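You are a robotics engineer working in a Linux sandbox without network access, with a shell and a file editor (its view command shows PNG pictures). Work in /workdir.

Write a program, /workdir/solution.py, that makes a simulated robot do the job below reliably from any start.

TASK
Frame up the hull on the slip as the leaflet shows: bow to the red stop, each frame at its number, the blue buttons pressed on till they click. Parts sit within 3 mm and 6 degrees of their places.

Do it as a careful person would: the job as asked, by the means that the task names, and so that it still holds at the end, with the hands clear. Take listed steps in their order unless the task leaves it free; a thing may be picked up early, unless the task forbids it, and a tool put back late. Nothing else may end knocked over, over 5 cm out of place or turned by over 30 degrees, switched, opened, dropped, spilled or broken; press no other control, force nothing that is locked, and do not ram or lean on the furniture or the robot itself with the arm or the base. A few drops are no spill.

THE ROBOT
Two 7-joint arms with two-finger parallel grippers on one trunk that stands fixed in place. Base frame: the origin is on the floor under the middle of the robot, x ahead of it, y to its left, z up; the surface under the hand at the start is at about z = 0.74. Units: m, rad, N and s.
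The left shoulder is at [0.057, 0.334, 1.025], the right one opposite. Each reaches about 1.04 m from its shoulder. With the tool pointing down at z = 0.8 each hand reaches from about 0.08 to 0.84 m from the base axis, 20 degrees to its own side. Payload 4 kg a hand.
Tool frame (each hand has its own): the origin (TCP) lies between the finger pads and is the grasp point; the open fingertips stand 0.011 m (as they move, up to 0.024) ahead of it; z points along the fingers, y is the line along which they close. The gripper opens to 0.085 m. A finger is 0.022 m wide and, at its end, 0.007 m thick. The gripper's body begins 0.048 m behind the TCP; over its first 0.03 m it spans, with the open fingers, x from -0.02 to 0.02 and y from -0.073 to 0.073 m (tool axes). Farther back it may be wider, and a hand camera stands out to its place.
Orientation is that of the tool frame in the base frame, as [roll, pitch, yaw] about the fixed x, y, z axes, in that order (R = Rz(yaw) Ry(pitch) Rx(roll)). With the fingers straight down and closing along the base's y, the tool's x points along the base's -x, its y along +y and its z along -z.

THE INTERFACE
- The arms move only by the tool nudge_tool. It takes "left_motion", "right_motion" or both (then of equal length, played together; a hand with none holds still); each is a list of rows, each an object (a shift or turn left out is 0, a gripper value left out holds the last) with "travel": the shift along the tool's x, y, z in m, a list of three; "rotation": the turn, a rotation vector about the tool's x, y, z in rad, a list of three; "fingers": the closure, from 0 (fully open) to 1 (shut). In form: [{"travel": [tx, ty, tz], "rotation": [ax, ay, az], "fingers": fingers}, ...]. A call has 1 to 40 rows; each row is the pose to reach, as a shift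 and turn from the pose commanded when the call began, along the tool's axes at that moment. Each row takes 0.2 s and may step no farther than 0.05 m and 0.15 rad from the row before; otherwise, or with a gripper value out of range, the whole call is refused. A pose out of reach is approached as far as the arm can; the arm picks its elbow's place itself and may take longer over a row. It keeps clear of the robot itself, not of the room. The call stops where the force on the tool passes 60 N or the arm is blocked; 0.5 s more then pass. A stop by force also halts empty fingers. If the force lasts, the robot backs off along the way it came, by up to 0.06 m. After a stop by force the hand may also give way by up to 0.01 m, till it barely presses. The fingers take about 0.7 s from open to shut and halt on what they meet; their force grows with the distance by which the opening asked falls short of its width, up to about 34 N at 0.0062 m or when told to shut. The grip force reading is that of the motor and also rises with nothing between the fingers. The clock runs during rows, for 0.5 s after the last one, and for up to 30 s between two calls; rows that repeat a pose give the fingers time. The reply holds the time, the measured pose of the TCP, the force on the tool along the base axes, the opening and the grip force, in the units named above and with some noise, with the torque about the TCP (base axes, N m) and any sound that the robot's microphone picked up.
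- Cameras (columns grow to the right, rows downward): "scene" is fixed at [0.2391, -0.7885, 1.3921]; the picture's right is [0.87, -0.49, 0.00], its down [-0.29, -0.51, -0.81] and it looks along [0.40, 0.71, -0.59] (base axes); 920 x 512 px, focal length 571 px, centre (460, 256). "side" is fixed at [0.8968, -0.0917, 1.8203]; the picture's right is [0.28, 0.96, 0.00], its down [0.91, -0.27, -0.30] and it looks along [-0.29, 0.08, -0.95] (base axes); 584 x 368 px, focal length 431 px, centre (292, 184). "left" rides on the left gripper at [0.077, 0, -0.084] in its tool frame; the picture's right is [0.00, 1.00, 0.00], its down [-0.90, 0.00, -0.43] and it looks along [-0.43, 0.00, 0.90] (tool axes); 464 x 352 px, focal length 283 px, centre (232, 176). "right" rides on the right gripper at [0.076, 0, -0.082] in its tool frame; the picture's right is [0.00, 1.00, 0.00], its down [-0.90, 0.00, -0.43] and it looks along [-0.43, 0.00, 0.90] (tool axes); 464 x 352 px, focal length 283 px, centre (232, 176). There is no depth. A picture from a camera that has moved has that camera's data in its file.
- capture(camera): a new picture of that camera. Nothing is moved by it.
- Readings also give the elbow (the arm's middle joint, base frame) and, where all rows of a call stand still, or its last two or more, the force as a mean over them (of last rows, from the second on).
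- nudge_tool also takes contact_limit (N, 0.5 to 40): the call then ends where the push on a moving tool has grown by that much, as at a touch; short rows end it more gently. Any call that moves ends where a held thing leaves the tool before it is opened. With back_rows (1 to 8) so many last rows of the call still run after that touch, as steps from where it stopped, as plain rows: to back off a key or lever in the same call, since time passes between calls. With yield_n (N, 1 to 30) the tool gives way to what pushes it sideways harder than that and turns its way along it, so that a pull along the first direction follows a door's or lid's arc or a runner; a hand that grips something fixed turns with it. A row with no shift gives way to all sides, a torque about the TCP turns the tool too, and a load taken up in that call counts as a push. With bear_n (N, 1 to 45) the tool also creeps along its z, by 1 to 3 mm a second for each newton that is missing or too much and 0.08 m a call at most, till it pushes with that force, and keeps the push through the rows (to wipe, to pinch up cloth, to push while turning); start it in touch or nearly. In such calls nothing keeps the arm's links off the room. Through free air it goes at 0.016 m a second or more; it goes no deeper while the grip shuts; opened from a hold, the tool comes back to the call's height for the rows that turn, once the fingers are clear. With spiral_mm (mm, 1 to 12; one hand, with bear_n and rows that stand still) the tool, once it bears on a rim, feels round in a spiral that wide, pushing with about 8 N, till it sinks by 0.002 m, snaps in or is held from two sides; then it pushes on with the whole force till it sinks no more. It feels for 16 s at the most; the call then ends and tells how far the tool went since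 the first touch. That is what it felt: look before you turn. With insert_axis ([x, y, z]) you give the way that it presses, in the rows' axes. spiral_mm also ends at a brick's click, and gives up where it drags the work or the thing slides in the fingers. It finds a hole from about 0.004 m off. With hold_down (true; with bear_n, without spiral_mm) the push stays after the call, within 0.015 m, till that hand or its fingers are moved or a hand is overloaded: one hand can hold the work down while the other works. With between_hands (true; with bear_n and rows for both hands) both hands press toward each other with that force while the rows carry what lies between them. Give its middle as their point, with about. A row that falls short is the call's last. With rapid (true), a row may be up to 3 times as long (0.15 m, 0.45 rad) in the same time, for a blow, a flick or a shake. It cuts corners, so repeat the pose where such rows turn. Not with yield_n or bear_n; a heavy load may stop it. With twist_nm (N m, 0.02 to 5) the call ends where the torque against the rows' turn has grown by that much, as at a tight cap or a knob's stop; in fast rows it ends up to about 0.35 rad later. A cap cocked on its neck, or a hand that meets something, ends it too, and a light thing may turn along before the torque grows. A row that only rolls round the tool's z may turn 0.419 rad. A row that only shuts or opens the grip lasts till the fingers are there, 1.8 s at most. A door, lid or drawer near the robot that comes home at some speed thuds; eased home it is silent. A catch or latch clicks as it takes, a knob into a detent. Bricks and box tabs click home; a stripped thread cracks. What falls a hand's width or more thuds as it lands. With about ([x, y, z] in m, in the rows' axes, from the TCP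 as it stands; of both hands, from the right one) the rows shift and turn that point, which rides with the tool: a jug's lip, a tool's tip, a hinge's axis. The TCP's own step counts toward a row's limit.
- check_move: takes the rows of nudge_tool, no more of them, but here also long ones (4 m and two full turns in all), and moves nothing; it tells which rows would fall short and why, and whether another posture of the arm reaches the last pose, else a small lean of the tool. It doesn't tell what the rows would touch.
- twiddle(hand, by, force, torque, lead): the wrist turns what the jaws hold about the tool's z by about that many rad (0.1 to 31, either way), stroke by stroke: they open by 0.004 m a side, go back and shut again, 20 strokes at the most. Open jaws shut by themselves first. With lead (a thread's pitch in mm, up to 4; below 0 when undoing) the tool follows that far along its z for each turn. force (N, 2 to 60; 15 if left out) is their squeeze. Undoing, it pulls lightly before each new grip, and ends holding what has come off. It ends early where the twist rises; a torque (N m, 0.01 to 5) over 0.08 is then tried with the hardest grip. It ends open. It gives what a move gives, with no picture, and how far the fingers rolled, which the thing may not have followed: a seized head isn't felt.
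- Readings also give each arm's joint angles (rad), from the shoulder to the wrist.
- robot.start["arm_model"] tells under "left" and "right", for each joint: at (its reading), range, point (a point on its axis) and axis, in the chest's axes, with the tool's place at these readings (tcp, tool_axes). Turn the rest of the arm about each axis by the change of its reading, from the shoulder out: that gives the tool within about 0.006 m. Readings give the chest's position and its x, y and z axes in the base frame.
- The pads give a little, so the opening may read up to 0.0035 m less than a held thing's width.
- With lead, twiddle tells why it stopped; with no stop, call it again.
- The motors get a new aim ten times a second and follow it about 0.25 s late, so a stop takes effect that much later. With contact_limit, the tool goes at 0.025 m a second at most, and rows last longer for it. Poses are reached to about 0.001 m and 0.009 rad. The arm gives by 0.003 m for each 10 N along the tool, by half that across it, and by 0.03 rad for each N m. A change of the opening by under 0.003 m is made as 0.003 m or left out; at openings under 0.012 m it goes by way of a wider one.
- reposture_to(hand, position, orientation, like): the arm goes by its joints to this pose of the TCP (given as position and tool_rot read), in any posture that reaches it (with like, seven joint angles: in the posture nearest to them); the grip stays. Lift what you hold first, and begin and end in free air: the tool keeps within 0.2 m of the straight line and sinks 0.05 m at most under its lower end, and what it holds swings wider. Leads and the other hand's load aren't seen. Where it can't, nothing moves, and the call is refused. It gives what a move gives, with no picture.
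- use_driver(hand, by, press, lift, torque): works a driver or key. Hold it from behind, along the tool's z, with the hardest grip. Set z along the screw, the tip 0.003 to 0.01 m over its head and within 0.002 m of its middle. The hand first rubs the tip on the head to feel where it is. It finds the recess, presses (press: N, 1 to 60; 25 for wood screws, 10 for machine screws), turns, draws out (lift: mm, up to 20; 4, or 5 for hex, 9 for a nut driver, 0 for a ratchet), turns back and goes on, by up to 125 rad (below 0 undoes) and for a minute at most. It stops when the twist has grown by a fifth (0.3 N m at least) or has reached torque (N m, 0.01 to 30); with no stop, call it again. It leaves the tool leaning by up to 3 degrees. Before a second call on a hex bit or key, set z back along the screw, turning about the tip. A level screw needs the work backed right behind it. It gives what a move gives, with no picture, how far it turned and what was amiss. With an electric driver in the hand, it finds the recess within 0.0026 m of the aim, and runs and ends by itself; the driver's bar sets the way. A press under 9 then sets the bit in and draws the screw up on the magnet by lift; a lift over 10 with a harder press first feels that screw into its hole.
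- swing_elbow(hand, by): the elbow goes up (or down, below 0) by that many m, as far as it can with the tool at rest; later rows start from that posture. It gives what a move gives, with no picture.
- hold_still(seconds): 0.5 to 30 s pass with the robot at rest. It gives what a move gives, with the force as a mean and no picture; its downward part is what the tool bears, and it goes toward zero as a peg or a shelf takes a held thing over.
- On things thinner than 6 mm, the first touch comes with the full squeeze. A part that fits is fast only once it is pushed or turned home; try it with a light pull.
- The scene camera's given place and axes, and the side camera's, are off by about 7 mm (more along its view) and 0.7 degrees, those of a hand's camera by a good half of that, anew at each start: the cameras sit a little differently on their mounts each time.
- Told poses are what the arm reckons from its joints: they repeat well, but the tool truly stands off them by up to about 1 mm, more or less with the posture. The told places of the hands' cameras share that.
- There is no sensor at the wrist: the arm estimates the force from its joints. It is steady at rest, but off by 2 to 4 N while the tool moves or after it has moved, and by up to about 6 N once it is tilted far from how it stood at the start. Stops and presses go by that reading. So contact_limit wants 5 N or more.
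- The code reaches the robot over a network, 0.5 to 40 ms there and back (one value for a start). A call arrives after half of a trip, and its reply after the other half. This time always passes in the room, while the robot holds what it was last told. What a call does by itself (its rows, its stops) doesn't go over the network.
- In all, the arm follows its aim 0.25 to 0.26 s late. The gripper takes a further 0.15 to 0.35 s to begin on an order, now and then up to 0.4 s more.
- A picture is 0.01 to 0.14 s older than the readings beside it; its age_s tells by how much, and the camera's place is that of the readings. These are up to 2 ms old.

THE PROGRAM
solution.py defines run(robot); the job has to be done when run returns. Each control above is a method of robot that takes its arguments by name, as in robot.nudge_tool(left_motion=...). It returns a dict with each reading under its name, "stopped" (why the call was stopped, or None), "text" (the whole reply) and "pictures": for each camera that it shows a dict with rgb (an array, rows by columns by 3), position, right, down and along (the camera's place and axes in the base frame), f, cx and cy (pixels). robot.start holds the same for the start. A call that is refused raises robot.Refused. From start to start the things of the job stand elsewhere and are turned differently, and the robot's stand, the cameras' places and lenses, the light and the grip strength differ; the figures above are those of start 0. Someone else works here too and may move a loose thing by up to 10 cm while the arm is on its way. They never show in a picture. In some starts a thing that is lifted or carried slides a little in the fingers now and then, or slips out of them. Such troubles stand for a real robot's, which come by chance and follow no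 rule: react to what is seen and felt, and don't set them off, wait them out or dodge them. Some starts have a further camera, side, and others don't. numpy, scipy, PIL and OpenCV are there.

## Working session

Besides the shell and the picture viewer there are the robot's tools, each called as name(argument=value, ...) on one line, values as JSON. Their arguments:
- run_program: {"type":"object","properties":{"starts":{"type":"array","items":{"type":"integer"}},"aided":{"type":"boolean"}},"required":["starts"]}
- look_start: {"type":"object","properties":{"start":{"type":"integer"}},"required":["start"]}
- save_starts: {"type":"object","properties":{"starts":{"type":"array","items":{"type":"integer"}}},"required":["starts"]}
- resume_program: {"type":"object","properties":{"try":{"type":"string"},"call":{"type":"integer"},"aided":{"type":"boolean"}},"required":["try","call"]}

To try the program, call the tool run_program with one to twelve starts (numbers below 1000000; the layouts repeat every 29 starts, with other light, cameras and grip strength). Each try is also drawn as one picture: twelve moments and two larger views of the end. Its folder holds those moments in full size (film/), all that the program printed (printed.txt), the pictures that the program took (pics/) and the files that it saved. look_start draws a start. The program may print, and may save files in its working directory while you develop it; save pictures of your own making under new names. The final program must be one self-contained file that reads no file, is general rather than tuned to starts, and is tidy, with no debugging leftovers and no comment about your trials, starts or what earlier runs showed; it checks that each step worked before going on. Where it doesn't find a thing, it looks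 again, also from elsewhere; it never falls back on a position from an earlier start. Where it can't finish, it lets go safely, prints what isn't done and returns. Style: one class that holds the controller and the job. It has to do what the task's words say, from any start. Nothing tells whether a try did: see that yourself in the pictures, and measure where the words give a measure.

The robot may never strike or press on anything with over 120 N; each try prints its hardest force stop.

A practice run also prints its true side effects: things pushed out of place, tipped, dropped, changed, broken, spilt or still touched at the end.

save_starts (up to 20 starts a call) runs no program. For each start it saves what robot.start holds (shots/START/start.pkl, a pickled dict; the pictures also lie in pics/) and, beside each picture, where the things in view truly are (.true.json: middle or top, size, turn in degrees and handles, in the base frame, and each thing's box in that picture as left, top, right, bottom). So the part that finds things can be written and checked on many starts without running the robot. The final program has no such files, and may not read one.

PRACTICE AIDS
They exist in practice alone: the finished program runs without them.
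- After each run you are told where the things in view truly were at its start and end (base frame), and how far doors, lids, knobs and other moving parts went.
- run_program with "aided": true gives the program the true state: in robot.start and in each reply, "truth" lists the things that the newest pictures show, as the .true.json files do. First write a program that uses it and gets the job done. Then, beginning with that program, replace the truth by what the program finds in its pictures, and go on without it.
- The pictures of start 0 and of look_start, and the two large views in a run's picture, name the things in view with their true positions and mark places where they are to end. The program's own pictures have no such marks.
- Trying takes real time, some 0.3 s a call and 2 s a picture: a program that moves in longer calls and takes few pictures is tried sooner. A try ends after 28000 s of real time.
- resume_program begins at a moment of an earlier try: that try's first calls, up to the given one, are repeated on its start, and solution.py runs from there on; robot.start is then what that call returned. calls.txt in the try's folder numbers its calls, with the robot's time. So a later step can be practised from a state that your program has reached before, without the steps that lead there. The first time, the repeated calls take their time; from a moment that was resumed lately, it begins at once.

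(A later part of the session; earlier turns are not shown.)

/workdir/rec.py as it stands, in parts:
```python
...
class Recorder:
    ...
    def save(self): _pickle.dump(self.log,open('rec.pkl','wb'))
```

```bash
cd /workdir && sed -n 850,1250p src/g_robot.py
```

```text
            if joints is None or facing < 0.3:
                continue
            if self.arms_apart(hand, joints, self.joints(other(hand))) > ARM_WIDTH + 0.06:
                hidden = np.any([blocked(shape, T, points, camera[:3, 3]) for shape, T in covers], axis=0).mean()
                effort = strain(joints) - side_of(hand) * np.sin(azimuth * DEG)
                rated.append((3 * hidden - min(facing, 0.7) + 3 * distance + 0.3 * effort, tool))
        return [tool for _, tool in sorted(rated, key=lambda one: one[0])]

    def watch(self, hand, part):
        """Brings the free hand to where it sees the held part and stays clear of the other hand's way up and down."""
        workers = [raised(self.tool(other(hand)), height) for height in (-0.08, -0.04, 0, 0.04)]
        ways = [body for worker in workers for body in self.carried(other(hand), worker)]
        for tool in self.watching_poses(hand, part):
            if not clash(hand_bodies(tool, OPEN), ways, 0.03) and self.can_travel(hand, tool):
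                self.travel(hand, tool)
                self.fingers(hand, OPEN)
                return True
        note("NO WATCH")  # DEV
        return False

    # ------------------------------------------------------------ taking, handing over and setting down

    def find_again(self, part, views):
        """Fits a part that is about to be taken to close views of it."""
        before = self.where(part)  # DEV
        unsure = (3, 3) if "deck" in part.kind else (1.5, 0.2 if part.kind == "button" else 0.7)
        share = self.fit(views, part, 4, 10 if part.kind == "button" else 2, 12, *unsure)
        show("close " + part.name, self.seen)  # DEV
        note("close look", part.name, f"{share:.2f} ({part.share:.2f} {part.weakest:.2f})", np.round(offset(before, self.where(part)) * 1e3, 1))  # DEV
        self.confirm(part, share)

    def grip(self, hand, part, grasp):
        """Shuts the fingers on the part, which the pads then centre and square."""
        self.fingers(hand, 0)
        note("pinched", self.gap(hand), self.reading[hand + "_contact_force"], np.round(offset(self.where(part) @ grasp.T, self.tool(hand)) * 1e3, 1))  # DEV
        if not grasp.width - min(0.1 * grasp.width + 2.6 * MM, 6 * MM) < self.gap(hand) < 1.15 * grasp.width + 1 * MM:
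            self.fingers(hand, grasp.opening)
            return False
        self.give(part, hand)
        centred = inverse(grasp.T)
        shift, turn = (part.T - centred)[:3, 3], turn_of(part.T @ grasp.T)
        part.T, part.grasp = pose(shift * (1, 0, 1)) @ turned(turn * Y, centred[:3, 3]) @ centred, grasp
        return True

    def take(self, part, take):
        hand, grasp = take.hand, take.grasp
        note("=====", part.name, hand, f"cost {take.cost:.1f}", self.reading["clock"])  # DEV
        part.T = part.T @ take.twin
        part.tried.append(take.tool)
        above = self.aloft(take.tool, hand_bodies(take.tool, 0))
        views = list(self.look_from(hand, [above @ pose(0.09 * Y), above @ pose(-0.09 * Y), above]))
        if np.linalg.norm((self.tool(hand) - above)[:3, 3]) > 0.01:
            raise RuntimeError(f"the {hand} arm cannot get over it")
        self.find_again(part, views)
        if part.kind == "frame":
            self.identify(part, views)
        self.fingers(hand, grasp.opening)
        top = apply(self.where(part), part.shape.corners)[:, 2].max()
        clear = top + 8 * MM - lowest(hand_bodies(self.where(part) @ grasp.T, grasp.opening))
        if self.move(hand, backed_off(self.where(part) @ grasp.T, clear), guard=8):
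            self.lose(part, "something is in the way over it")
        self.find_again(part, [*views[-2:], self.look(hand)])
        tool = self.where(part) @ grasp.T
        self.settle(hand, backed_off(tool, clear))
        if self.move(hand, tool, guard=7, step=4 * MM) and self.tool(hand)[2, 3] > tool[2, 3] + 2.5 * MM:
            self.move(hand, backed_off(self.tool(hand), clear), step=0.015)
            raise RuntimeError("the fingers met something beside it")
        part.taken_from = self.where(part)
        if not self.grip(hand, part, grasp):
            self.confirm(part, 0)
        self.move(hand, raised(self.tool(hand), 0.02), step=5 * MM)

    def hand_over(self, part, offer, twin, put):
        giver, taker, grasp = part.holder, put.hand, put.grasp
        self.travel(giver, offer)
        view = self.look(giver)
        self.find_in_hand(part, [view], [], [], 6)
        part.T = part.T @ twin
        self.fingers(taker, grasp.opening)
        self.travel(taker, self.where(part) @ grasp.T @ pose(-0.09 * Z))
        try:
            self.move(taker, self.where(part) @ grasp.T @ pose(-0.035 * Z), guard=8)
            self.find_in_hand(part, [self.look(giver), self.look(taker)], [], [], 1)
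            self.settle(taker, self.where(part) @ grasp.T @ pose(-0.035 * Z))
            own = part.grasp
            if self.move(taker, self.where(part) @ grasp.T, guard=6, step=4 * MM) or not self.grip(taker, part, grasp):
                raise RuntimeError("the other hand did not get it")
            self.fingers(giver, own.opening)
        finally:
            for hand in HANDS:
                if part.holder != hand:
                    self.move(hand, self.tool(hand) @ pose(-0.09 * Z), step=0.015)
        self.park(giver)

    def push(self, part, hand, tool, stroke):
        """Pushes a plate along with the shut fingers. It may turn on the way, so it has to be sought afterwards."""
        note("push", part.name, hand, stroke, self.middle(part))  # DEV
        part.tried.append(tool)
        self.park(other(hand))
        self.travel(hand, self.aloft(tool, hand_bodies(tool, 0)))
        self.fingers(hand, 0)
        if not self.move(hand, raised(tool, 0.012), guard=8):
            if self.move(hand, tool, guard=5, step=2 * MM):
                self.move(hand, raised(self.tool(hand), 2 * MM))
            self.move(hand, pose(stroke) @ self.tool(hand), guard=9, step=5 * MM)
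            note("pushed", (self.tool(hand) - tool)[:3, 3], self.reading[hand + "_contact_force"])  # DEV
            self.move(hand, pose(-6 * MM * unit(stroke)) @ self.tool(hand))
        self.forget(part)
        part.near = part.near + 0.6 * stroke
        self.rise(hand)

    def lay_down(self, part):
        """Lets a held plate go, as flat as the grasp allows, on the widest piece of bare mat."""
        hand, normal = part.holder, (part.T @ part.shape.solids[0].axes)[:3, 2]
        lean = max((pose(turn=roll * DEG * X) for roll in range(-40, 41, 10)), key=lambda T: abs(T[2, :3] @ normal))
        room, ways = self.room(part) * self.on_mat(GRID, -0.03), []
        spots = GRID[::5, ::5].reshape(-1, 3)[np.argsort(-room[::5, ::5].ravel())[:30]]
        for spot, azimuth in itertools.product(spots, range(0, 360, 30)):
            tool = upright_tool(0 * X, azimuth) @ lean
            tool = pose(spot - apply(tool @ part.T, part.shape.middle) * (1, 1, 0)) @ tool
            tool = raised(tool, self.level + MM - lowest(self.carried(hand, tool)))
            ways.append((-at_grid(room, apply(tool @ part.T, part.shape.wire)).clip(0, 8).mean(), tool))
        for _, tool in sorted(ways, key=lambda way: way[0]):
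            bodies = self.carried(hand, tool)
            if not clash(bodies, self.obstacles(), 0.01):
                if all(posture(self.arms[hand], one) is not None for one in (tool, self.aloft(tool, bodies))):
                    self.set_down(part, tool @ part.T)
                    return self.forget(part)
        raise RuntimeError("there is no room to lay it down")

    def set_down(self, part, at):
        hand, tool = part.holder, at @ inverse(part.T)
        self.park(other(hand))
        self.travel(hand, self.aloft(tool, self.carried(hand, tool)))
        self.move(hand, raised(tool, 0.012), guard=6)
        self.move(hand, raised(tool, -1.5 * MM), guard=5, step=2 * MM)
        self.give(part, None)
        self.fingers(hand, part.grasp.opening)
        self.move(hand, backed_off(self.tool(hand), 0.03), step=0.01)
        self.rise(hand)

    def put_away(self, part):
        """Sets a held part down on bare mat, upright if the grasp allows, or else on its side."""
        grasp = Record(**{**vars(part.grasp), "T": inverse(part.T)})
        for turn in (0 * X, 90 * DEG * X, np.pi * X) if part.kind == "button" else (0 * X,):
            for at in itertools.islice(self.free_places(part, turn), 120):
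                for put in sorted(self.holds(part, at, [grasp], [part.holder]), key=lambda put: put.cost):
                    if self.has_room(part, put, grasp.opening):
                        return self.set_down(part, at @ put.twin)
        return self.set_down(part, part.taken_from) if part.kind == "button" else self.lay_down(part)

    # ------------------------------------------------------------ seating

    def measure_hull(self, views, hull):
        """Fits the slip, and the hull's lean in it, to these sightings. Returns the unknowns of that fit."""
        for lost in (False, True):
            unknowns = [loosen(self.slip, (1.5, 1.5, 0.7), (0.002, 0.002, 0.3))]
            unknowns += [loosen(view.tool, 0.8, 0.2) for view in views[1:]]
            if self.keel.seated:
                unknowns.append(loosen(self.keel, (0.05, 0.01, 0.005), (1.5, 0.002, 0.005)))
            search(hull, unknowns, 8)
            refine(hull, unknowns)
            if support(hull) > 0.8 * SEEN:
                return unknowns
            if lost or self.fit(views, self.slip, 10, 3, 25, 0.5, 0.01) < SEEN and not self.find_slip(views):
                raise RuntimeError("the slip is not where it was")

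    def find_in_hand(self, part, views, hull, unknowns, roll=0.5):
        """Fits a part that may have slid between the pads, or turned out of their plane by that roll (degrees),
        together with the sightings of the hull and their unknowns. Tells how well the best view bears it out."""
        seen, believed = self.sightings(views, [part]), part.T
        closing, fits = np.abs(part.T[1, :3]) * (part.holder in HANDS), []
        for scale, reach in ((1, 14), (3, 30)):
            part.T = believed
            search(seen, [loosen(part, scale * (3 - 2.8 * closing), scale * (roll + 3 * closing))], reach)
            refine(hull + seen, [part, *unknowns])
            share = max(support([one]) for one in seen)
            fits.append((share - 0.04 * (scale - 1), share, part.T))
            if share > SEEN:
                break
        _, share, part.T = max(fits, key=lambda one: one[0])
        show("observe " + part.name, hull + seen)  # DEV
        note("in hand", part.name, *(f"{support([one]):.2f}" for one in seen), np.round(offset(believed, part.T) * 1e3, 1), len(fits))  # DEV
        return share

    def observe(self, part, hand, watching):
        """Measures the hull and the part, in the hand or just let go, with the hand's camera and the watching one."""
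        views = [self.look(hand)] + ([self.look(other(hand))] if watching else [])
        before = self.slip.T  # DEV
        hull = self.sightings(views, [thing for thing in self.hull() if thing is not part])
        share = self.find_in_hand(part, views, hull, self.measure_hull(views, hull))
        note("observe", f"hull {support(hull):.2f} slip", np.round(offset(before, self.slip.T)[[0, 1, 2, 5]] * 1e3, 1), "keel", np.round(offset(self.keel.seat, self.keel.T)[[0, 1, 3]] * 1e3, 1) if part is not self.keel else "")  # DEV
        return share

    def misfit(self, part):
        """How far the part's middle is from its seat, and by what angle it is turned from it."""
        at, seat = self.where(part), self.goal(part)
        shift = np.linalg.norm(apply(at, part.shape.middle) - apply(seat, part.shape.middle))
        if part.kind == "button":
            return shift, np.arccos(np.clip(at[:3, 2] @ seat[:3, 2], -1, 1))
        turns = [offset(seat @ twin, at)[3:] for twin in part.shape.twins]
        return shift, min(np.linalg.norm(turn * (0.4 if part.kind == "stringer" else 1, 1, 1)) for turn in turns)

    def lean(self):
        return abs(offset(self.keel.seat, self.keel.T)[3])

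    def stand_up(self, hand):
        """Rights the hull, which can lean in its groove, by the part that the hand still holds."""
        lean, leaning = self.lean(), self.where(self.keel)
        self.keel.T = pose(self.keel.T[:3, 3], heading(self.keel.T[:, 0]) * Z)
        if lean > 0.7 * DEG:
            self.move(hand, self.where(self.keel) @ inverse(leaning) @ self.tool(hand), guard=10, step=1 * MM)

    def press(self, hand, clicks):
        """Presses ever harder, by the spring of the arm, till there is a click."""
        for depth in (5, 9, 13, 17):
            if self.clicks == clicks:
                levels = [*range(1, depth + 1), depth, depth, depth / 2, 0]
                self.follow(hand, [raised(self.tool(hand), -level * MM) for level in levels])
                note("pressed", depth, self.clicks)  # DEV
        return self.clicks > clicks

    def insert(self, part, twin, watching):
        """Lowers the held part into its seat by sight and by feel. If it catches, lifts it and looks again."""
        hand, clicks = part.holder, self.clicks
        for shift in ((0, 0), (0, 0), (0.9, 0), (-0.9, 0), (0, 0.9), (0, -0.9)):
            self.observe(part, hand, watching)
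            tool = pose(self.slip.T[:3, :2] @ shift * MM) @ self.goal(part) @ twin @ inverse(part.T)
            self.settle(hand, raised(tool, part.depth + HOVER))
            self.settle(hand, raised(tool, part.depth + 4 * MM))
            note("aimed", np.round((self.tool(hand) - tool)[:3, 3] * 1e3, 1), np.round(offset(tool, self.tool(hand))[3:] * 1e3, 1))  # DEV
            self.move(hand, raised(tool, -1.5 * MM), guard=8, step=2 * MM)
            short = self.tool(hand)[2, 3] - tool[2, 3]
            note("lowered", np.round((self.tool(hand) - tool)[:3, 3] * 1e3, 1), self.reading[hand + "_contact_force"])  # DEV
            if short < 4.5 * MM and self.press(hand, clicks) if part.kind == "button" else short < 2 * MM:
                return
            self.observe(part, hand, watching)  # DEV
            self.move(hand, raised(self.tool(hand), part.depth + HOVER - short), step=5 * MM)
        self.clear_hands()
        self.put_away(part)
        self.lose(part, "it does not go in")

    def seat(self, part):
        """Carries the held part to its place, seats it, lets go and looks whether it sits."""
        hand, grasp = part.holder, Record(**{**vars(part.grasp), "T": inverse(part.T)})
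        puts = self.holds(part, self.goal(part), [grasp], [hand])
        puts.sort(key=lambda put: put.cost + 0.15 * np.abs(put.joints - self.joints(hand)).max())
        put = next((put for put in puts if self.has_room(part, put, grasp.width + RELEASE / 2)), None)
        if put is None:
            return self.put_away(part)
        self.travel(hand, self.aloft(put.tool, self.carried(hand, put.tool)))
        if self.move(hand, raised(put.tool, part.depth + HOVER), guard=8):
            raise RuntimeError("something is in the way over the hull")
        watching = self.watch(other(hand), part)
        self.insert(part, put.twin, watching)
        if part.kind == "button":
            self.observe(part, hand, watching)
        self.give(part, "slip" if part is self.keel else "keel")
        self.stand_up(hand)
        self.fingers(hand, grasp.width + RELEASE)
        self.move(hand, raised(self.tool(hand), 0.06), step=0.015)
        self.fingers(hand, 0.06)
        share = self.observe(part, hand, watching)
        shift, turn = self.misfit(part)
        note("seated", part.name, f"{share:.2f} {shift / MM:.1f} mm {turn / DEG:.1f} deg")  # DEV
        part.seated = part.kind == "button" or share > SEEN and shift < 2.6 * MM and turn < 5 * DEG
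        if part.seated:
            play = offset(part.seat, part.T @ inverse(put.twin))
            slack, yaw = np.clip(play[:3], -0.6 * MM, 0.6 * MM) * (1, 1, 0), play[5] * (part.kind == "frame")
            part.T = part.seat @ pose(slack, yaw * Z)
        self.park(other(hand))

    # ------------------------------------------------------------ the job

    def make_room(self, part, takes):
        """Pushes a plate clear, or takes away what stands by a part that is hard to get. Tells whether it did."""
        plate = part.kind != "button"
        push = plate and self.plan_push(part, itertools.islice(self.slides(part), 60))
        blocker = None if push else self.blocker(part)
        if blocker:
            note("blocker", blocker.name)  # DEV
            self.take(blocker, min(self.takes(blocker, []), key=lambda take: take.cost))
            self.put_away(blocker)
            return True
        if plate and not push and all(take.risk > 2 * RISKY for take in takes):
            push = self.plan_push(part, self.shoves(part))
        if push:
            self.push(part, *push)
        return bool(push)

    def fetch(self, part):
        """Takes the part in a grasp that can seat it; if there is none, moves it to where there is one."""
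        self.locate(part)
        if part.kind == "button":
            self.examine(part)
        takes, puts = self.takes(part, []), self.holds(part, self.goal(part))
        direct = next(self.pairs(part, takes, puts), None)
        if direct:
            return self.take(part, direct[0])
        takes = self.takes(part, part.rescues)
        note("takes", len(takes), np.round(sorted(take.risk for take in takes)[:5], 1))  # DEV
        if all(take.risk > RISKY for take in takes) and self.make_room(part, takes):
            return
        if not takes:
            self.lose(part, "no hand can get at it")
        takes = [take for take in takes if take.risk < RISKY + min(one.risk for one in takes)]
        pinches = distinct(take.grasp for take in takes if take.grasp.width == PLY * MM)
        direct = next(self.pairs(part, takes, self.holds(part, self.goal(part), pinches)), None)
        if direct:
            return self.take(part, direct[0])
        handover = None if part.kind == "button" else self.plan_handover(part, takes, puts)
        if handover:
            self.take(part, handover[0])
            return self.hand_over(part, *handover[1:])
        detour = self.plan_set_down(part, takes, puts)
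        if detour:
            self.take(part, detour[0])
            return self.set_down(part, detour[1].at @ detour[1].twin)
        self.take(part, min(takes, key=lambda take: take.cost))

    def clear_hands(self):
        for step in (self.rise, self.park):
            for hand in sorted(HANDS, key=lambda hand: len(self.held(hand))):
                self.attempt(step, hand)

    def attempt(self, step, *arguments):
        """Runs a step and tells whether it got to its end."""
        try:
            step(*arguments)
        except (RuntimeError, ValueError, IndexError, cv2.error, self.robot.Refused) as trouble:
            print(" ".join([step.__name__, *(getattr(one, "name", one) for one in arguments)]) + f": {trouble}")
            return False
        return True

    def fit_in(self, part):
        for held in self.held("left") + self.held("right"):
            if held is not part:
                self.put_away(held)
        if part.holder not in HANDS:
            self.fetch(part)
        if part.holder in HANDS:
            self.seat(part)

    def straighten(self, part):
        """Takes hold of a seated part to right the hull by it."""
        holds = sorted(self.holds(part, self.where(part)), key=lambda hold: hold.cost)
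        hold = next((hold for hold in holds if self.has_room(part, hold, hold.grasp.opening)), None)
        if hold is None:
            raise RuntimeError("no hand can get at it")
        self.park(other(hold.hand))
        self.travel(hold.hand, self.aloft(hold.tool, hand_bodies(hold.tool, 0)))
        self.fingers(hold.hand, hold.grasp.opening)
        self.settle(hold.hand, raised(hold.tool, 0.025))
        if not self.move(hold.hand, hold.tool, guard=7, step=4 * MM):
            self.fingers(hold.hand, 0)
            self.stand_up(hold.hand)
            self.fingers(hold.hand, hold.grasp.opening)
        self.rise(hold.hand)

    def inspect(self):
        """Looks the finished hull over from several sides and rights it if it leans."""
        for _ in range(3):
            views = []
            for hand in HANDS:
                spot = self.middle(self.keel) + 0.05 * side_of(hand) * Y
                azimuths = side_of(hand) * np.array([60, 0, 120, 90, 30])
                tools = [self.viewpoint(hand, spot, azimuth, 52, 0.3) for azimuth in azimuths]
                views += itertools.islice(self.look_from(hand, tools), 2)
            seen = self.sightings(views, self.hull())
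            self.measure_hull(views, seen)
            note("inspect", f"lean {self.lean() / DEG:.1f}", *(f"{thing.name}:{support([one for one in seen if one.chain[-1] is thing]):.2f}" for thing in self.hull()))  # DEV
            show("inspect", seen)  # DEV
            if self.lean() < 1.2 * DEG:
                return
            self.straighten(next(part for part in self.parts if part.kind == "aft deck"))
        raise RuntimeError("the hull still leans")

    def persist(self, step, *arguments, until=lambda: True):
        """Repeats a step till it has worked, with the hands cleared after each trouble."""
        for _ in range(TRIES):
            if not self.attempt(step, *arguments):
                self.clear_hands()
            elif until():
                return True
        return False

    def build(self):
        done = (self.persist(self.first_survey)
                and all(self.persist(self.fit_in, part, until=lambda: part.seated) for part in self.parts)
                and self.attempt(self.inspect))
        for part in self.held("left") + self.held("right"):
            self.attempt(self.put_away, part)
        self.clear_hands()
        missing = [part.name for part in self.parts if not part.seated] or ["the last check"]
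        print("The hull is framed up." if done else "Not done: " + ", ".join(missing))


def run(robot):
    Shipwright(robot).build()
```

```bash
cd /workdir && grep -nE "found.*stringer" runs/022_start352/printed.txt | cut -c1-160; ls runs/022_start352 | head -20; tail -c 1500 runs/022_start352/calls.txt; cat src/c_fit.py
```

```text
18:[47]   found port stringer 0.68 [0.489 0.02  0.755] [ 0.2  0.3 90. ]
19:[47]   found starboard stringer 0.59 [0.435 0.06  0.754] [  0.9   1.7 102.7]
200:[542]   found starboard stringer 0.80 [ 0.56  -0.219  0.751] [-0.  1.  0.]
calls.txt
film
film.png
fit_0059_close.jpg
fit_0062_close.jpg
fit_0072_observe.jpg
fit_0080_observe.jpg
fit_0092_close.jpg
fit_0095_close.jpg
fit_0106_observe.jpg
fit_0118_observe.jpg
fit_0130_close.jpg
fit_0133_close.jpg
fit_0142_observe.jpg
fit_0152_observe.jpg
fit_0164_close.jpg
fit_0167_close.jpg
fit_0179_observe.jpg
fit_0189_observe.jpg
fit_0201_close.jpg
_tool
714 1616.4 s reposture_to
715 1617.7 s hold_still
716 1617.9 s capture
717 1619.4 s nudge_tool
718 1624.5 s reposture_to
719 1625.8 s hold_still
720 1626.2 s capture
721 1630.2 s nudge_tool
722 1633.7 s reposture_to
723 1635.0 s hold_still
724 1635.2 s capture
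725 1637.5 s reposture_to
726 1638.8 s hold_still
727 1639.1 s capture
728 1640.7 s reposture_to
729 1641.9 s hold_still
730 1642.2 s capture
731 1644.4 s nudge_tool
732 1649.8 s nudge_tool
733 1650.0 s capture
734 1651.8 s nudge_tool
735 1653.0 s nudge_tool
736 1654.2 s nudge_tool
737 1656.2 s nudge_tool
738 1657.7 s nudge_tool
739 1659.6 s nudge_tool
740 1661.7 s nudge_tool
741 1664.8 s reposture_to
742 1666.5 s nudge_tool
743 1672.8 s reposture_to
744 1674.4 s nudge_tool
745 1674.6 s capture
746 1674.9 s capture
747 1677.7 s nudge_tool
748 1678.8 s nudge_tool
749 1680.0 s nudge_tool
750 1682.5 s nudge_tool
751 1685.2 s nudge_tool
752 1685.5 s capture
753 1685.8 s capture
754 1689.6 s nudge_tool
755 1691.1 s nudge_tool
756 1693.0 s nudge_tool
757 1694.8 s nudge_tool
758 1695.1 s capture
759 1695.5 s capture
760 1703.1 s reposture_to
761 1707.1 s reposture_to
762 1715.2 s reposture_to
763 1716.5 s hold_still
764 1716.7 s capture
765 1719.3 s reposture_to
766 1720.6 s hold_still
767 1720.8 s capture
768 1727.8 s reposture_to
769 1736.0 s reposture_to
770 1737.5 s nudge_tool
771 1738.8 s hold_still
772 1739.0 s capture
773 1741.4 s reposture_to
774 1742.6 s hold_still
775 1742.9 s capture
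776 1751.5 s reposture_to

# ---------------------------------------------------------------- fitting shapes to pictures

def loosen(node, shift, turn):
    """Makes a node's pose T an unknown, with how far it may be off along (mm) and about (degrees) its own axes."""
    node.expected = node.T.copy()
    node.spread = np.r_[np.broadcast_to(shift, 3) * MM, np.broadcast_to(turn, 3) * DEG]
    return node


def back(link):
    """A link of a chain, taken the other way."""
    return inverse(link) if isinstance(link, np.ndarray) else Record(reverse=link)


def link_pose(link):
    if isinstance(link, np.ndarray):
        return link
    return inverse(link.reverse.T) if hasattr(link, "reverse") else link.T


def chain_pose(chain):
    result = np.eye(4)
    for link in chain:
        result = result @ link_pose(link)
    return result


def sighting(view, shape, chain, covers=(), keep=None):
    """A shape in a picture. The chain's links lead from the camera to the shape; covers are
    pairs of a shape and its chain that may hide it; keep picks among its edge points."""
    return Record(view=view, shape=shape, chain=chain, covers=covers, keep=keep, support=0.0, evidence=0.0)


def project(view, points):
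    return view.centre + view.f * points[..., :2] / np.maximum(points[..., 2:], 0.01)


def sample(image, pixels):
    flat = np.asarray(pixels, np.float32).reshape(-1, 2)
    block = np.resize(flat, (len(flat) // 256 + 1, 256, 2))
    values = cv2.remap(image, block, None, cv2.INTER_LINEAR, borderMode=cv2.BORDER_REPLICATE)
    return values.reshape(-1, *image.shape[2:])[:len(flat)].reshape(pixels.shape[:-1] + image.shape[2:])


def visible_edges(seen):
    """The indices of the edge points that the camera sees."""
    shape, view, T = seen.shape, seen.view, chain_pose(seen.chain)
    points = apply(T, shape.points)
    normals = shape.normals @ T[:3, :3].T
    facing = np.einsum("ij,ikj->ik", -unit(points), normals) > 0
    pixels = project(view, points)
    printed = shape.shade != 0
    good = np.where(printed, facing[:, 0], np.where(shape.rim_only, facing[:, 0] != facing[:, 1], facing.any(1)))
    good &= (points[:, 2] > 0.03) & (pixels > 3).all(1) & (pixels < view.size - 4).all(1)
    good &= np.linalg.norm(np.cross(unit(points), shape.tangents @ T[:3, :3].T), axis=1) > 0.2
    if seen.keep is not None:
        good &= seen.keep
    index = np.flatnonzero(good)
    lifted = points + 0.3 * MM * np.where(printed[:, None], normals[:, 0], normals.sum(1))
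    for cover, chain in ((shape, seen.chain), *seen.covers):
        index = index[~blocked(cover, chain_pose(chain), lifted[index], np.zeros(3))]
    return index


def edge_geometry(seen, index, unknowns):
    """Pixels and normals of edge points, and how far they go along the normals with each unknown."""
    T = chain_pose(seen.chain)
    points, tangents = apply(T, seen.shape.points[index]), seen.shape.tangents[index] @ T[:3, :3].T
    depth = points[:, 2:]
    along = unit(tangents[:, :2] - points[:, :2] * tangents[:, 2:] / depth)
    across = np.c_[along[:, 1], -along[:, 0]]
    pull = seen.view.f / depth * np.c_[across, -(across * points[:, :2]).sum(1) / depth[:, 0]]
    jacobian = np.zeros((len(index), 6 * len(unknowns)))
    before = np.eye(4)
    for link in seen.chain:
        after = before @ link_pose(link)
        node, frame, sign = (link.reverse, before, -1) if hasattr(link, "reverse") else (link, after, 1)
        for k, candidate in enumerate(unknowns):
            if candidate is node:
                local = pull @ frame[:3, :3]
                jacobian[:, 6 * k:6 * k + 6] += sign * np.c_[local, np.cross(apply(inverse(frame), points), local)]
        before = after
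    return project(seen.view, points), across, pull, jacobian


STEP = 0.5


def edge_profiles(seen, unknowns, reach):
    """Across each visible edge point: how much each place within reach (pixels) looks like that edge."""
    index = visible_edges(seen)
    if len(index) == 0:
        return None
    shape, view = seen.shape, seen.view
    pixels, across, pull, jacobian = edge_geometry(seen, index, unknowns)
    steps = np.arange(-reach - 2, reach + 2 + STEP / 2, STEP)
    line = pixels[:, None] + steps[:, None] * across[:, None]
    along = across[:, None, ::-1] * (1, -1)
    colours = sum(sample(view.colour, line + k * along) for k in (-1, 0, 1)) / 3
    change = gaussian_filter1d(colours, 1.3, axis=1, order=1) / STEP
    slope = np.linalg.norm(change, axis=2)
    strength = slope / (slope + view.contrast)
    peak = (slope > np.roll(slope, 1, 1)) & (slope >= np.roll(slope, -1, 1))
    curve = np.roll(slope, 1, 1) + np.roll(slope, -1, 1) - 2 * slope
    places = steps + STEP * np.clip((np.roll(slope, 1, 1) - np.roll(slope, -1, 1)) / (2 * curve - 1e-9), -0.5, 0.5)
    peak[:, :3] = peak[:, -3:] = False
    normals = shape.normals[index] @ chain_pose(seen.chain)[:3, :3].T
    shade = shape.shade[index, None]
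    inward = -np.sign((pull * np.where(shade, normals[:, 1], normals.sum(1))).sum(1))[:, None]
    within = np.maximum(*(sample(view.stuff, line + depth * (inward * across)[:, None]) for depth in (1.3, 2.7)))
    within = within[np.arange(len(index)), :, shape.colour[index]]
    match = np.where(peak & (shade * inward * change[..., 0] >= 0), strength * (0.1 + 0.9 * within), 0)
    crowd = np.bincount(shape.edge[index])[shape.edge[index]]
    weight = shape.emphasis[index] / (1 + crowd / 12) * (1 - 0.9 * sample(view.claimed, pixels))
    return Record(seen=seen, index=index, jacobian=jacobian, places=places, match=match, weight=weight,
                  filled=within[:, len(steps) // 2])


def prior_terms(unknowns):
    spread = np.concatenate([node.spread for node in unknowns])
    return np.concatenate([offset(node.expected, node.T) for node in unknowns]), spread


def nudge_unknowns(unknowns, step):
    for k, node in enumerate(unknowns):
        node.T = node.T @ pose(step[6 * k:6 * k + 3], step[6 * k + 3:6 * k + 6])


def stacked_profiles(sightings, unknowns, reach):
    found = [p for p in (edge_profiles(seen, unknowns, reach) for seen in sightings) if p]
    if not found:
        return None
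    return Record(each=found, **{name: np.concatenate([getattr(p, name) for p in found])
                                 for name in ("jacobian", "places", "match", "filled", "weight")})


def search(sightings, unknowns, reach):
    """Moves the unknowns, within their spread, to where most edges find a match."""
    edges = stacked_profiles(sightings, unknowns, reach)
    if edges is None:
        return
    random = np.random.default_rng(0)
    rows = random.permutation(len(edges.weight))[:500]
    jacobian, match, weight = edges.jacobian[rows], edges.match[rows], edges.weight[rows]
    off, spread = prior_terms(unknowns)
    steps = -off + 1.3 * spread * random.normal(size=(3000, len(spread)))
    steps[0] = 0
    for blur in np.geomspace(max(reach / 5, 1.0), 0.7, 5):
        soft = np.zeros_like(match)
        for k in range(-int(2.5 * blur / STEP), int(2.5 * blur / STEP) + 1):
            soft = np.maximum(soft, np.roll(match, k, 1) * np.exp(-0.5 * (k * STEP / blur) ** 2))
        soft[:, [0, -1]] = 0
        columns = np.clip(np.rint(steps @ jacobian.T / STEP).astype(int) + match.shape[1] // 2, 0, match.shape[1] - 1)
        score = soft[np.arange(len(rows)), columns] @ weight / weight.sum()
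        score -= 0.002 * (((off + steps) / spread) ** 2).sum(1)
        best = steps[np.argsort(-score)[:40]]
        scatter = np.linalg.inv(jacobian.T @ jacobian / len(rows) / (0.6 * blur) ** 2 + np.diag(9 / spread ** 2))
        jitter = random.normal(size=(1600, len(spread))) @ np.linalg.cholesky(scatter).T
        steps = np.vstack([best, np.repeat(best, 40, 0) + jitter])
    nudge_unknowns(unknowns, best[0])


def refine(sightings, unknowns, widths=(1.5, 1.0, 0.7, 0.6)):
    """Robust least squares on the nearest matches. Returns the share of edges that agree among those
    that fix the first unknown's place in its weakest direction: a mere line leaves one direction open."""
    for width in widths:
        edges = stacked_profiles(sightings, unknowns, 4)
        if edges is None:
            return 0.0
        off, spread = prior_terms(unknowns)
        step, rows = np.zeros(len(spread)), np.arange(len(edges.weight))
        for _ in range(4):
            miss = edges.places - (edges.jacobian @ step)[:, None]
            closeness = edges.match * np.exp(-0.5 * (miss / width) ** 2)
            nearest = closeness.argmax(1)
            weight = edges.weight * closeness[rows, nearest] / 0.3 ** 2
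            information = edges.jacobian.T @ (weight[:, None] * edges.jacobian) + np.diag(spread ** -2.0)
            pull = edges.jacobian.T @ (weight * edges.places[rows, nearest]) - off / spread ** 2
            step = np.linalg.solve(information, pull)
        nudge_unknowns(unknowns, step)
    agree = (edges.match * np.exp(-0.5 * miss ** 2)).max(1) - 0.5 * (1 - edges.filled)
    first = 0
    for one in edges.each:
        part = slice(first, first + len(one.index))
        one.agree, one.miss, first = agree[part], miss[rows, nearest][part], part.stop
        one.seen.support, one.seen.evidence = one.agree @ one.weight, one.weight.sum()
    global LAST; LAST = edges.each  # DEV
    shifts = edges.jacobian[:, :3]
    whole, agreed = (shifts.T @ (weight[:, None] * shifts) for weight in (edges.weight, edges.weight * agree))
    return np.linalg.eigvals(np.linalg.solve(whole + 1e-4 * np.trace(whole) * np.eye(3), agreed)).real.min()


def support(sightings):
    """The share of these sightings' edges that agreed at the last fit; too few edges count for less."""
    return sum(seen.support for seen in sightings) / max(sum(seen.evidence for seen in sightings), 12)


def ramp(values, low, high):
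    return np.clip((values - low) / (high - low), 0, 1)


def make_view(picture):
    """A picture, with how much each pixel looks like wood, blue or red plastic, and the green mat."""
    rgb = np.asarray(picture["rgb"], np.float32)
    logs = np.log(cv2.GaussianBlur(rgb, (0, 0), 0.5) + 8)
    red, blue = logs[..., 0] - logs[..., 1], logs[..., 2] - logs[..., 1]
    dark = 0.8 * ramp(-logs[..., 1], -np.log(72), -np.log(52))
    wood = ramp(red - blue + 0.1 * ramp(rgb[..., 0], 235, 255), 0.08, 0.22) * ramp(red, -0.25, -0.1)
    plastic = ramp(blue - red, 0.18, 0.32) * ramp(blue, 0.05, 0.15)
    stuff = [np.maximum(wood, dark * ramp(red, -0.22, -0.08)),
             np.maximum(plastic, dark * ramp(blue - red, -0.55, -0.3)),
             ramp(red + blue, 0.1, 0.3), np.ones_like(red)]
    return Record(rgb=rgb, colour=cv2.cvtColor(rgb, cv2.COLOR_RGB2YCrCb) * np.float32([1, 1.5, 1.5]), blue=plastic,
                  stuff=np.dstack(stuff), mat=ramp(-red, 0.1, 0.2) * ramp(-blue, 0.03, 0.1), contrast=5.0,
                  claimed=np.zeros_like(red), hidden=np.zeros(red.shape, np.uint8),
                  size=np.array(rgb.shape[1::-1]), f=picture["f"],
                  centre=np.array([picture["cx"], picture["cy"]]) - 0.5,
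                  told=pose_from_axes(picture["position"], picture["right"], picture["down"], picture["along"]))
```

```bash
cd /workdir && python -c "
from PIL import Image
fs=['fit_0443_close','fit_0446_close','fit_0380_close']
ims=[Image.open('runs/022_start352/'+f+'.jpg') for f in fs]
print([i.size for i in ims])
w,h=ims[0].size
o=Image.new('RGB',(w,h*3))
for k,i in enumerate(ims): o.paste(i,(0,k*h))
o.save('tmp/a.png')"; cat dev_tail.py
```

```text
[(1440, 400), (1440, 400), (1440, 400)]


# ---- development only
import pickle as _pickle, time as _time, traceback as _tb
np.set_printoptions(suppress=True, linewidth=220, precision=3)
_state = {'calls': 0}
def note(*a):
    if a[0] in ('nudge_tool', 'reposture_to', 'hold_still') and not any(a[1:]): return
    print(f"[{_state['calls']}]", *a)
def show(name, seen):
    if not name.startswith(('observe', 'seek', 'close', 'examine', 'inspect')): return
    ims = []
    for view in distinct(x.view for x in seen):
        own = [x for x in seen if x.view is view]; last = own[-1]
        c = project(view, apply(chain_pose(last.chain), last.shape.corners)); mid = (c.min(0) + c.max(0)) / 2
        half = float(np.clip(np.ptp(c, axis=0).max() * 0.65, 35, 240)); k = 240 / half
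        im = cv2.warpAffine((255 * (view.rgb[..., ::-1] / 255) ** 0.75).astype('u1'), np.array([[k, 0, 240 - k * mid[0]], [0, k, 200 - k * mid[1]]]), (480, 400), flags=cv2.INTER_CUBIC)
        for e in LAST:
            if e.seen.view is view:
                for q, a in zip((edge_geometry(e.seen, e.index, [])[0] - mid) * k + (240, 200), e.agree):
                    cv2.circle(im, (int(q[0] * 16), int(q[1] * 16)), 18, (0, 255, 255) if a > 0.35 else (255, 0, 255) if a > 0.12 else (0, 0, 255), -1, cv2.LINE_AA, 4)
        cv2.putText(im, f"{_state['calls']} {name} {support([last]):.2f}", (4, 16), 0, 0.5, (255, 255, 255), 1)
        ims.append(im)
    cv2.imwrite(f"fit_{_state['calls']:04d}_{name.split()[0]}.jpg", np.hstack(ims))
class Recorder:
    def __init__(self, robot):
        self._r = robot; self.start = robot.start; self.Refused = robot.Refused; self.log = [('start', {}, robot.start)]
    def __getattr__(self, name):
        f = getattr(self._r, name)
        def call(**kw):
            _state['calls'] += 1
            try: r = f(**kw)
            except self._r.Refused as e:
                self.log.append((name, kw, {'refused': str(e)})); raise
            k = dict(r)
            if k.get('pictures'): k['pictures'] = {c: {**p, 'rgb': cv2.imencode('.png', np.asarray(p['rgb']))[1]} for c, p in k['pictures'].items()}
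            self.log.append((name, kw, k)); return r
        return call
DROPS = 0
class Clumsy(Shipwright):
    def __init__(self, robot):
        super().__init__(robot); self.random = np.random.default_rng(int(np.asarray(robot.start['pictures']['left']['rgb']).sum())); self.dropped = set()
    def seat(self, part):
        if part.name in self.dropped or self.random.random() > DROPS * (1 if part.kind == "frame" else 0.6):
            self.dropped.add(part.name); return super().seat(part)
        self.dropped.add(part.name); hand, u, f = part.holder, self.random.random() ** (1.7 if part.kind == "frame" else 1), self.random.random()
        tool = self.tool(hand); up = self.aloft(tool, self.carried(hand, tool))
        if u < 0.3: way = between(tool, raised(tool, f * (up - tool)[2, 3] + 0.05), 0.025); way += [way[-1]] * 2
        elif u < 0.8:
            self.rise(hand); shift = (apply(self.goal(part), part.shape.middle) - self.middle(part)) * (1, 1, 0)
            way = between(self.tool(hand), pose(shift * f + 0.03 * unit(shift)) @ self.tool(hand), 0.025); way = [self.tool(hand)] * 2 + way
        else:
            grasp = Record(**{**vars(part.grasp), "T": inverse(part.T)}); puts = sorted(self.holds(part, self.goal(part), [grasp], [hand]), key=lambda put: put.cost)
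            if not puts: return super().seat(part)
            self.travel(hand, self.aloft(puts[0].tool, self.carried(hand, puts[0].tool)))
            self.move(hand, pose((*self.random.normal(size=2) * 0.002, 0)) @ raised(puts[0].tool, part.depth + HOVER + 0.04 * f), guard=8); way = [self.tool(hand)] * 3
        steps = [offset(self.tool(hand), w) for w in way]
        rows = [{"travel": list(s[:3]), "rotation": list(s[3:])} for s in steps]; rows[max(len(rows) - 4, 0)]['fingers'] = float(1 - min(self.gap(hand) + 0.015, OPEN) / OPEN)
        self.reading = self.robot.nudge_tool(**{hand + '_motion': rows}); note('DROP', part.name, f'{u:.2f} {f:.2f}', self.middle(part), self.reading.get('heard'))
        self.lose(part, 'dropped on purpose')
    def persist(self, step, *arguments, until=lambda: True):
        ok = super().persist(step, *arguments, until=until)
        if not ok and arguments:
            note('GAVE UP', arguments[0].name)
            for part in self.held("left") + self.held("right"): self.attempt(self.put_away, part)
        return ok or bool(arguments) and arguments[0] is not self.keel
def run(robot):
    global TRIES
    if DROPS: TRIES = 9
    r = Recorder(robot); t = _time.process_time(); s = (Clumsy if DROPS else Shipwright)(r)
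    try: s.build()
    except Exception: print(_tb.format_exc())
    finally: _pickle.dump(r.log, open('rec.pkl', 'wb'))
    print('cpu', round(_time.process_time() - t), 'calls', _state['calls'], 'left', [p.name for p in s.parts if not p.seated]); print(' ' * 2450 + 'END')
def snapshot(s, part, views, spot):
    state = dict(parts=[(p.T, p.holder, p.seated, p.near, p.tried) for p in s.parts], slip=s.slip.T, leaflet=s.leaflet.T, mat=s.mat.T, bare=s.bare, mounts={h: m.T for h, m in s.mounts.items()},
                 part=s.parts.index(part), spot=spot, call=_state['calls'], views=len(views))
    _pickle.dump(state, open(f"snap_{_state['calls']:04d}.pkl", 'wb'))
```

View /workdir/tmp/a.png

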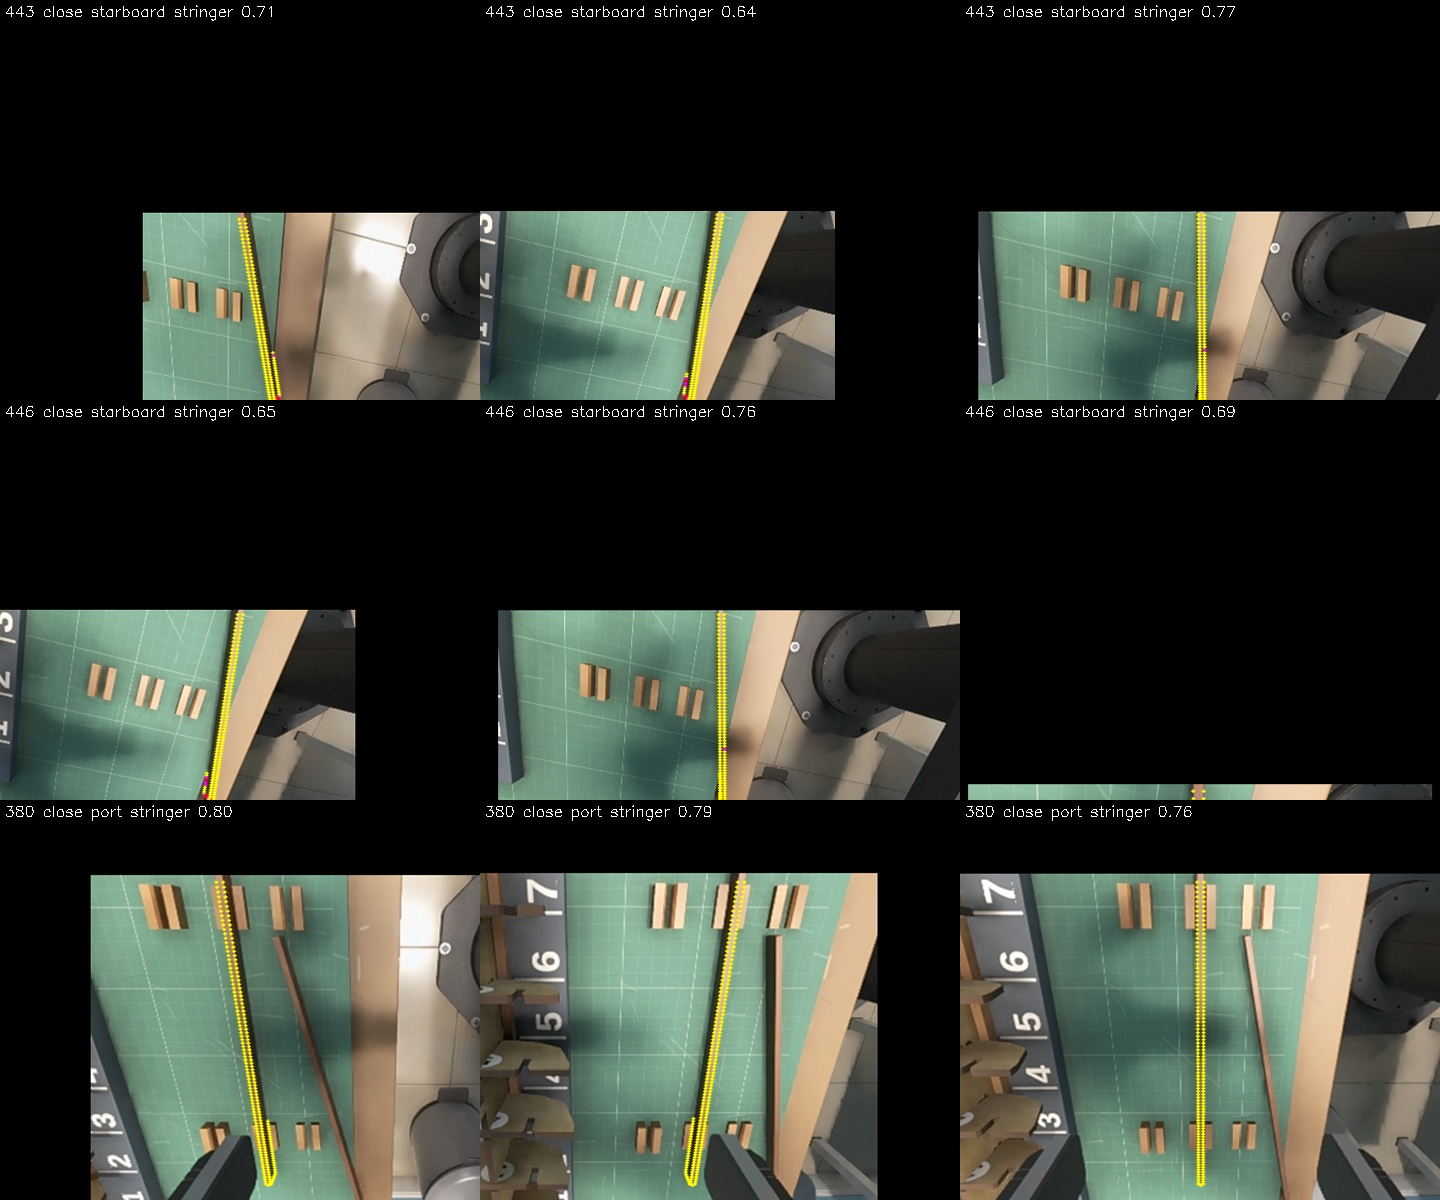

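```bash
cd /workdir && cat rp.py; echo ------; cat fake.py | head -60; echo -----; grep -n "STRINGER\|stringer" src/b_shapes.py src/f_plan.py src/a_head.py
```

```text
"""offline helpers: state at the end of the first survey's pictures of a recorded run"""
exec(open('/workdir/lib.py').read())
_state={'calls':0}
VERB=True
def note(*a):
    if a[0] in ('nudge_tool','reposture_to','hold_still') and not any(a[1:]): return
    if VERB: print(f"[{_state['calls']}]",*a)
SHOWN=[]
def show(name,seen): SHOWN.append((name,seen,_state['calls']))
from fake import Replay,Done
from truthlib import truth
def replay(path,stop=None):
    r=Replay(path,stop); s=Shipwright(r); r.owner=s; r.state=_state; return s
def surveyed(path):
    s=replay(path); got=[]
    s.find_parts=lambda views: got.extend(views)
    s.first_survey(); del s.find_parts
    return s,got
def overlay(s,views,things,name='tmp/a.png',cols=3,scale=2,box=None):
    seen=s.sightings(views,things)
    keep=things[0].T; refine(seen,[loosen(things[0],0.001,0.001)],(1,)); things[0].T=keep
    sheet([draw(v,LAST,scale,box,flip=False) for v in views],name,cols)
    return seen
def snapshot(*a): pass
------
# kinematic stand-in for quick checks of the code's flow on recorded pictures: replays a recorded run
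import pickle,sys,numpy as np,cv2
class Done(BaseException): pass
class Replay:
    class Refused(Exception): pass
    def __init__(s,path,stop=None): s.log=pickle.load(open(path+'/rec.pkl','rb')); s.start=s.log[0][2]; s.i=0; s.stop=stop
    def __getattr__(s,name):
        def call(**kw):
            if name=='capture':
                j=next((j for j in range(s.i+1,len(s.log)) if s.log[j][0]=='capture'),None)
                if j is None or (s.stop and j>s.stop): raise Done()
                if s.log[j][1]['camera']!=kw['camera']: print('DIVERGED at',j); raise Done()
                if j!=s.i+1:
                    s.owner.reading=[l[2] for l in s.log[:j] if 'left_position' in l[2]][-1]
                s.i=j; r=dict(s.log[j][2]); r['pictures']={c:{**p,'rgb':cv2.imdecode(p['rgb'],1)} for c,p in r['pictures'].items()}
                s.state['calls']=j; return r
            if s.i+1>=len(s.log) or (s.stop and s.i>=s.stop): raise Done()
            if s.log[s.i+1][0]!=name: s.state['calls']=s.i; return [l[2] for l in s.log[:s.i+1] if 'left_position' in l[2]][-1]
            s.i+=1; s.state['calls']=s.i; r=s.log[s.i][2]
            if 'refused' in r: raise s.Refused(r['refused'])
            return r
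        return call
-----
src/b_shapes.py:11:STRINGER_HEIGHT = 16
src/b_shapes.py:123:    notch = slot(NOTCH, FRAME_HEIGHT, FRAME_HEIGHT - STRINGER_HEIGHT, 5.2) if 1 < number < 8 else []
src/b_shapes.py:134:def stringer_shape():
src/b_shapes.py:135:    bar = prism(rectangle(-128, 128, 0, STRINGER_HEIGHT), -PLY / 2, PLY / 2, "xz", "oak")
src/b_shapes.py:195:STRINGER = stringer_shape()
src/f_plan.py:84:    for name, y in (("port stringer", NOTCH), ("starboard stringer", -NOTCH)):
src/f_plan.py:85:        seat = at(-19, y, KEEL_TOP - STRINGER_HEIGHT)
src/f_plan.py:87:        parts.append(make_part(name, "stringer", STRINGER, seat, STRINGER_HEIGHT, grasps, (0, 40, 80, 110)))
src/a_head.py:1:"""Frames up a model hull on its slip: keel, eight frames, two stringers, two decks, two buttons.
```

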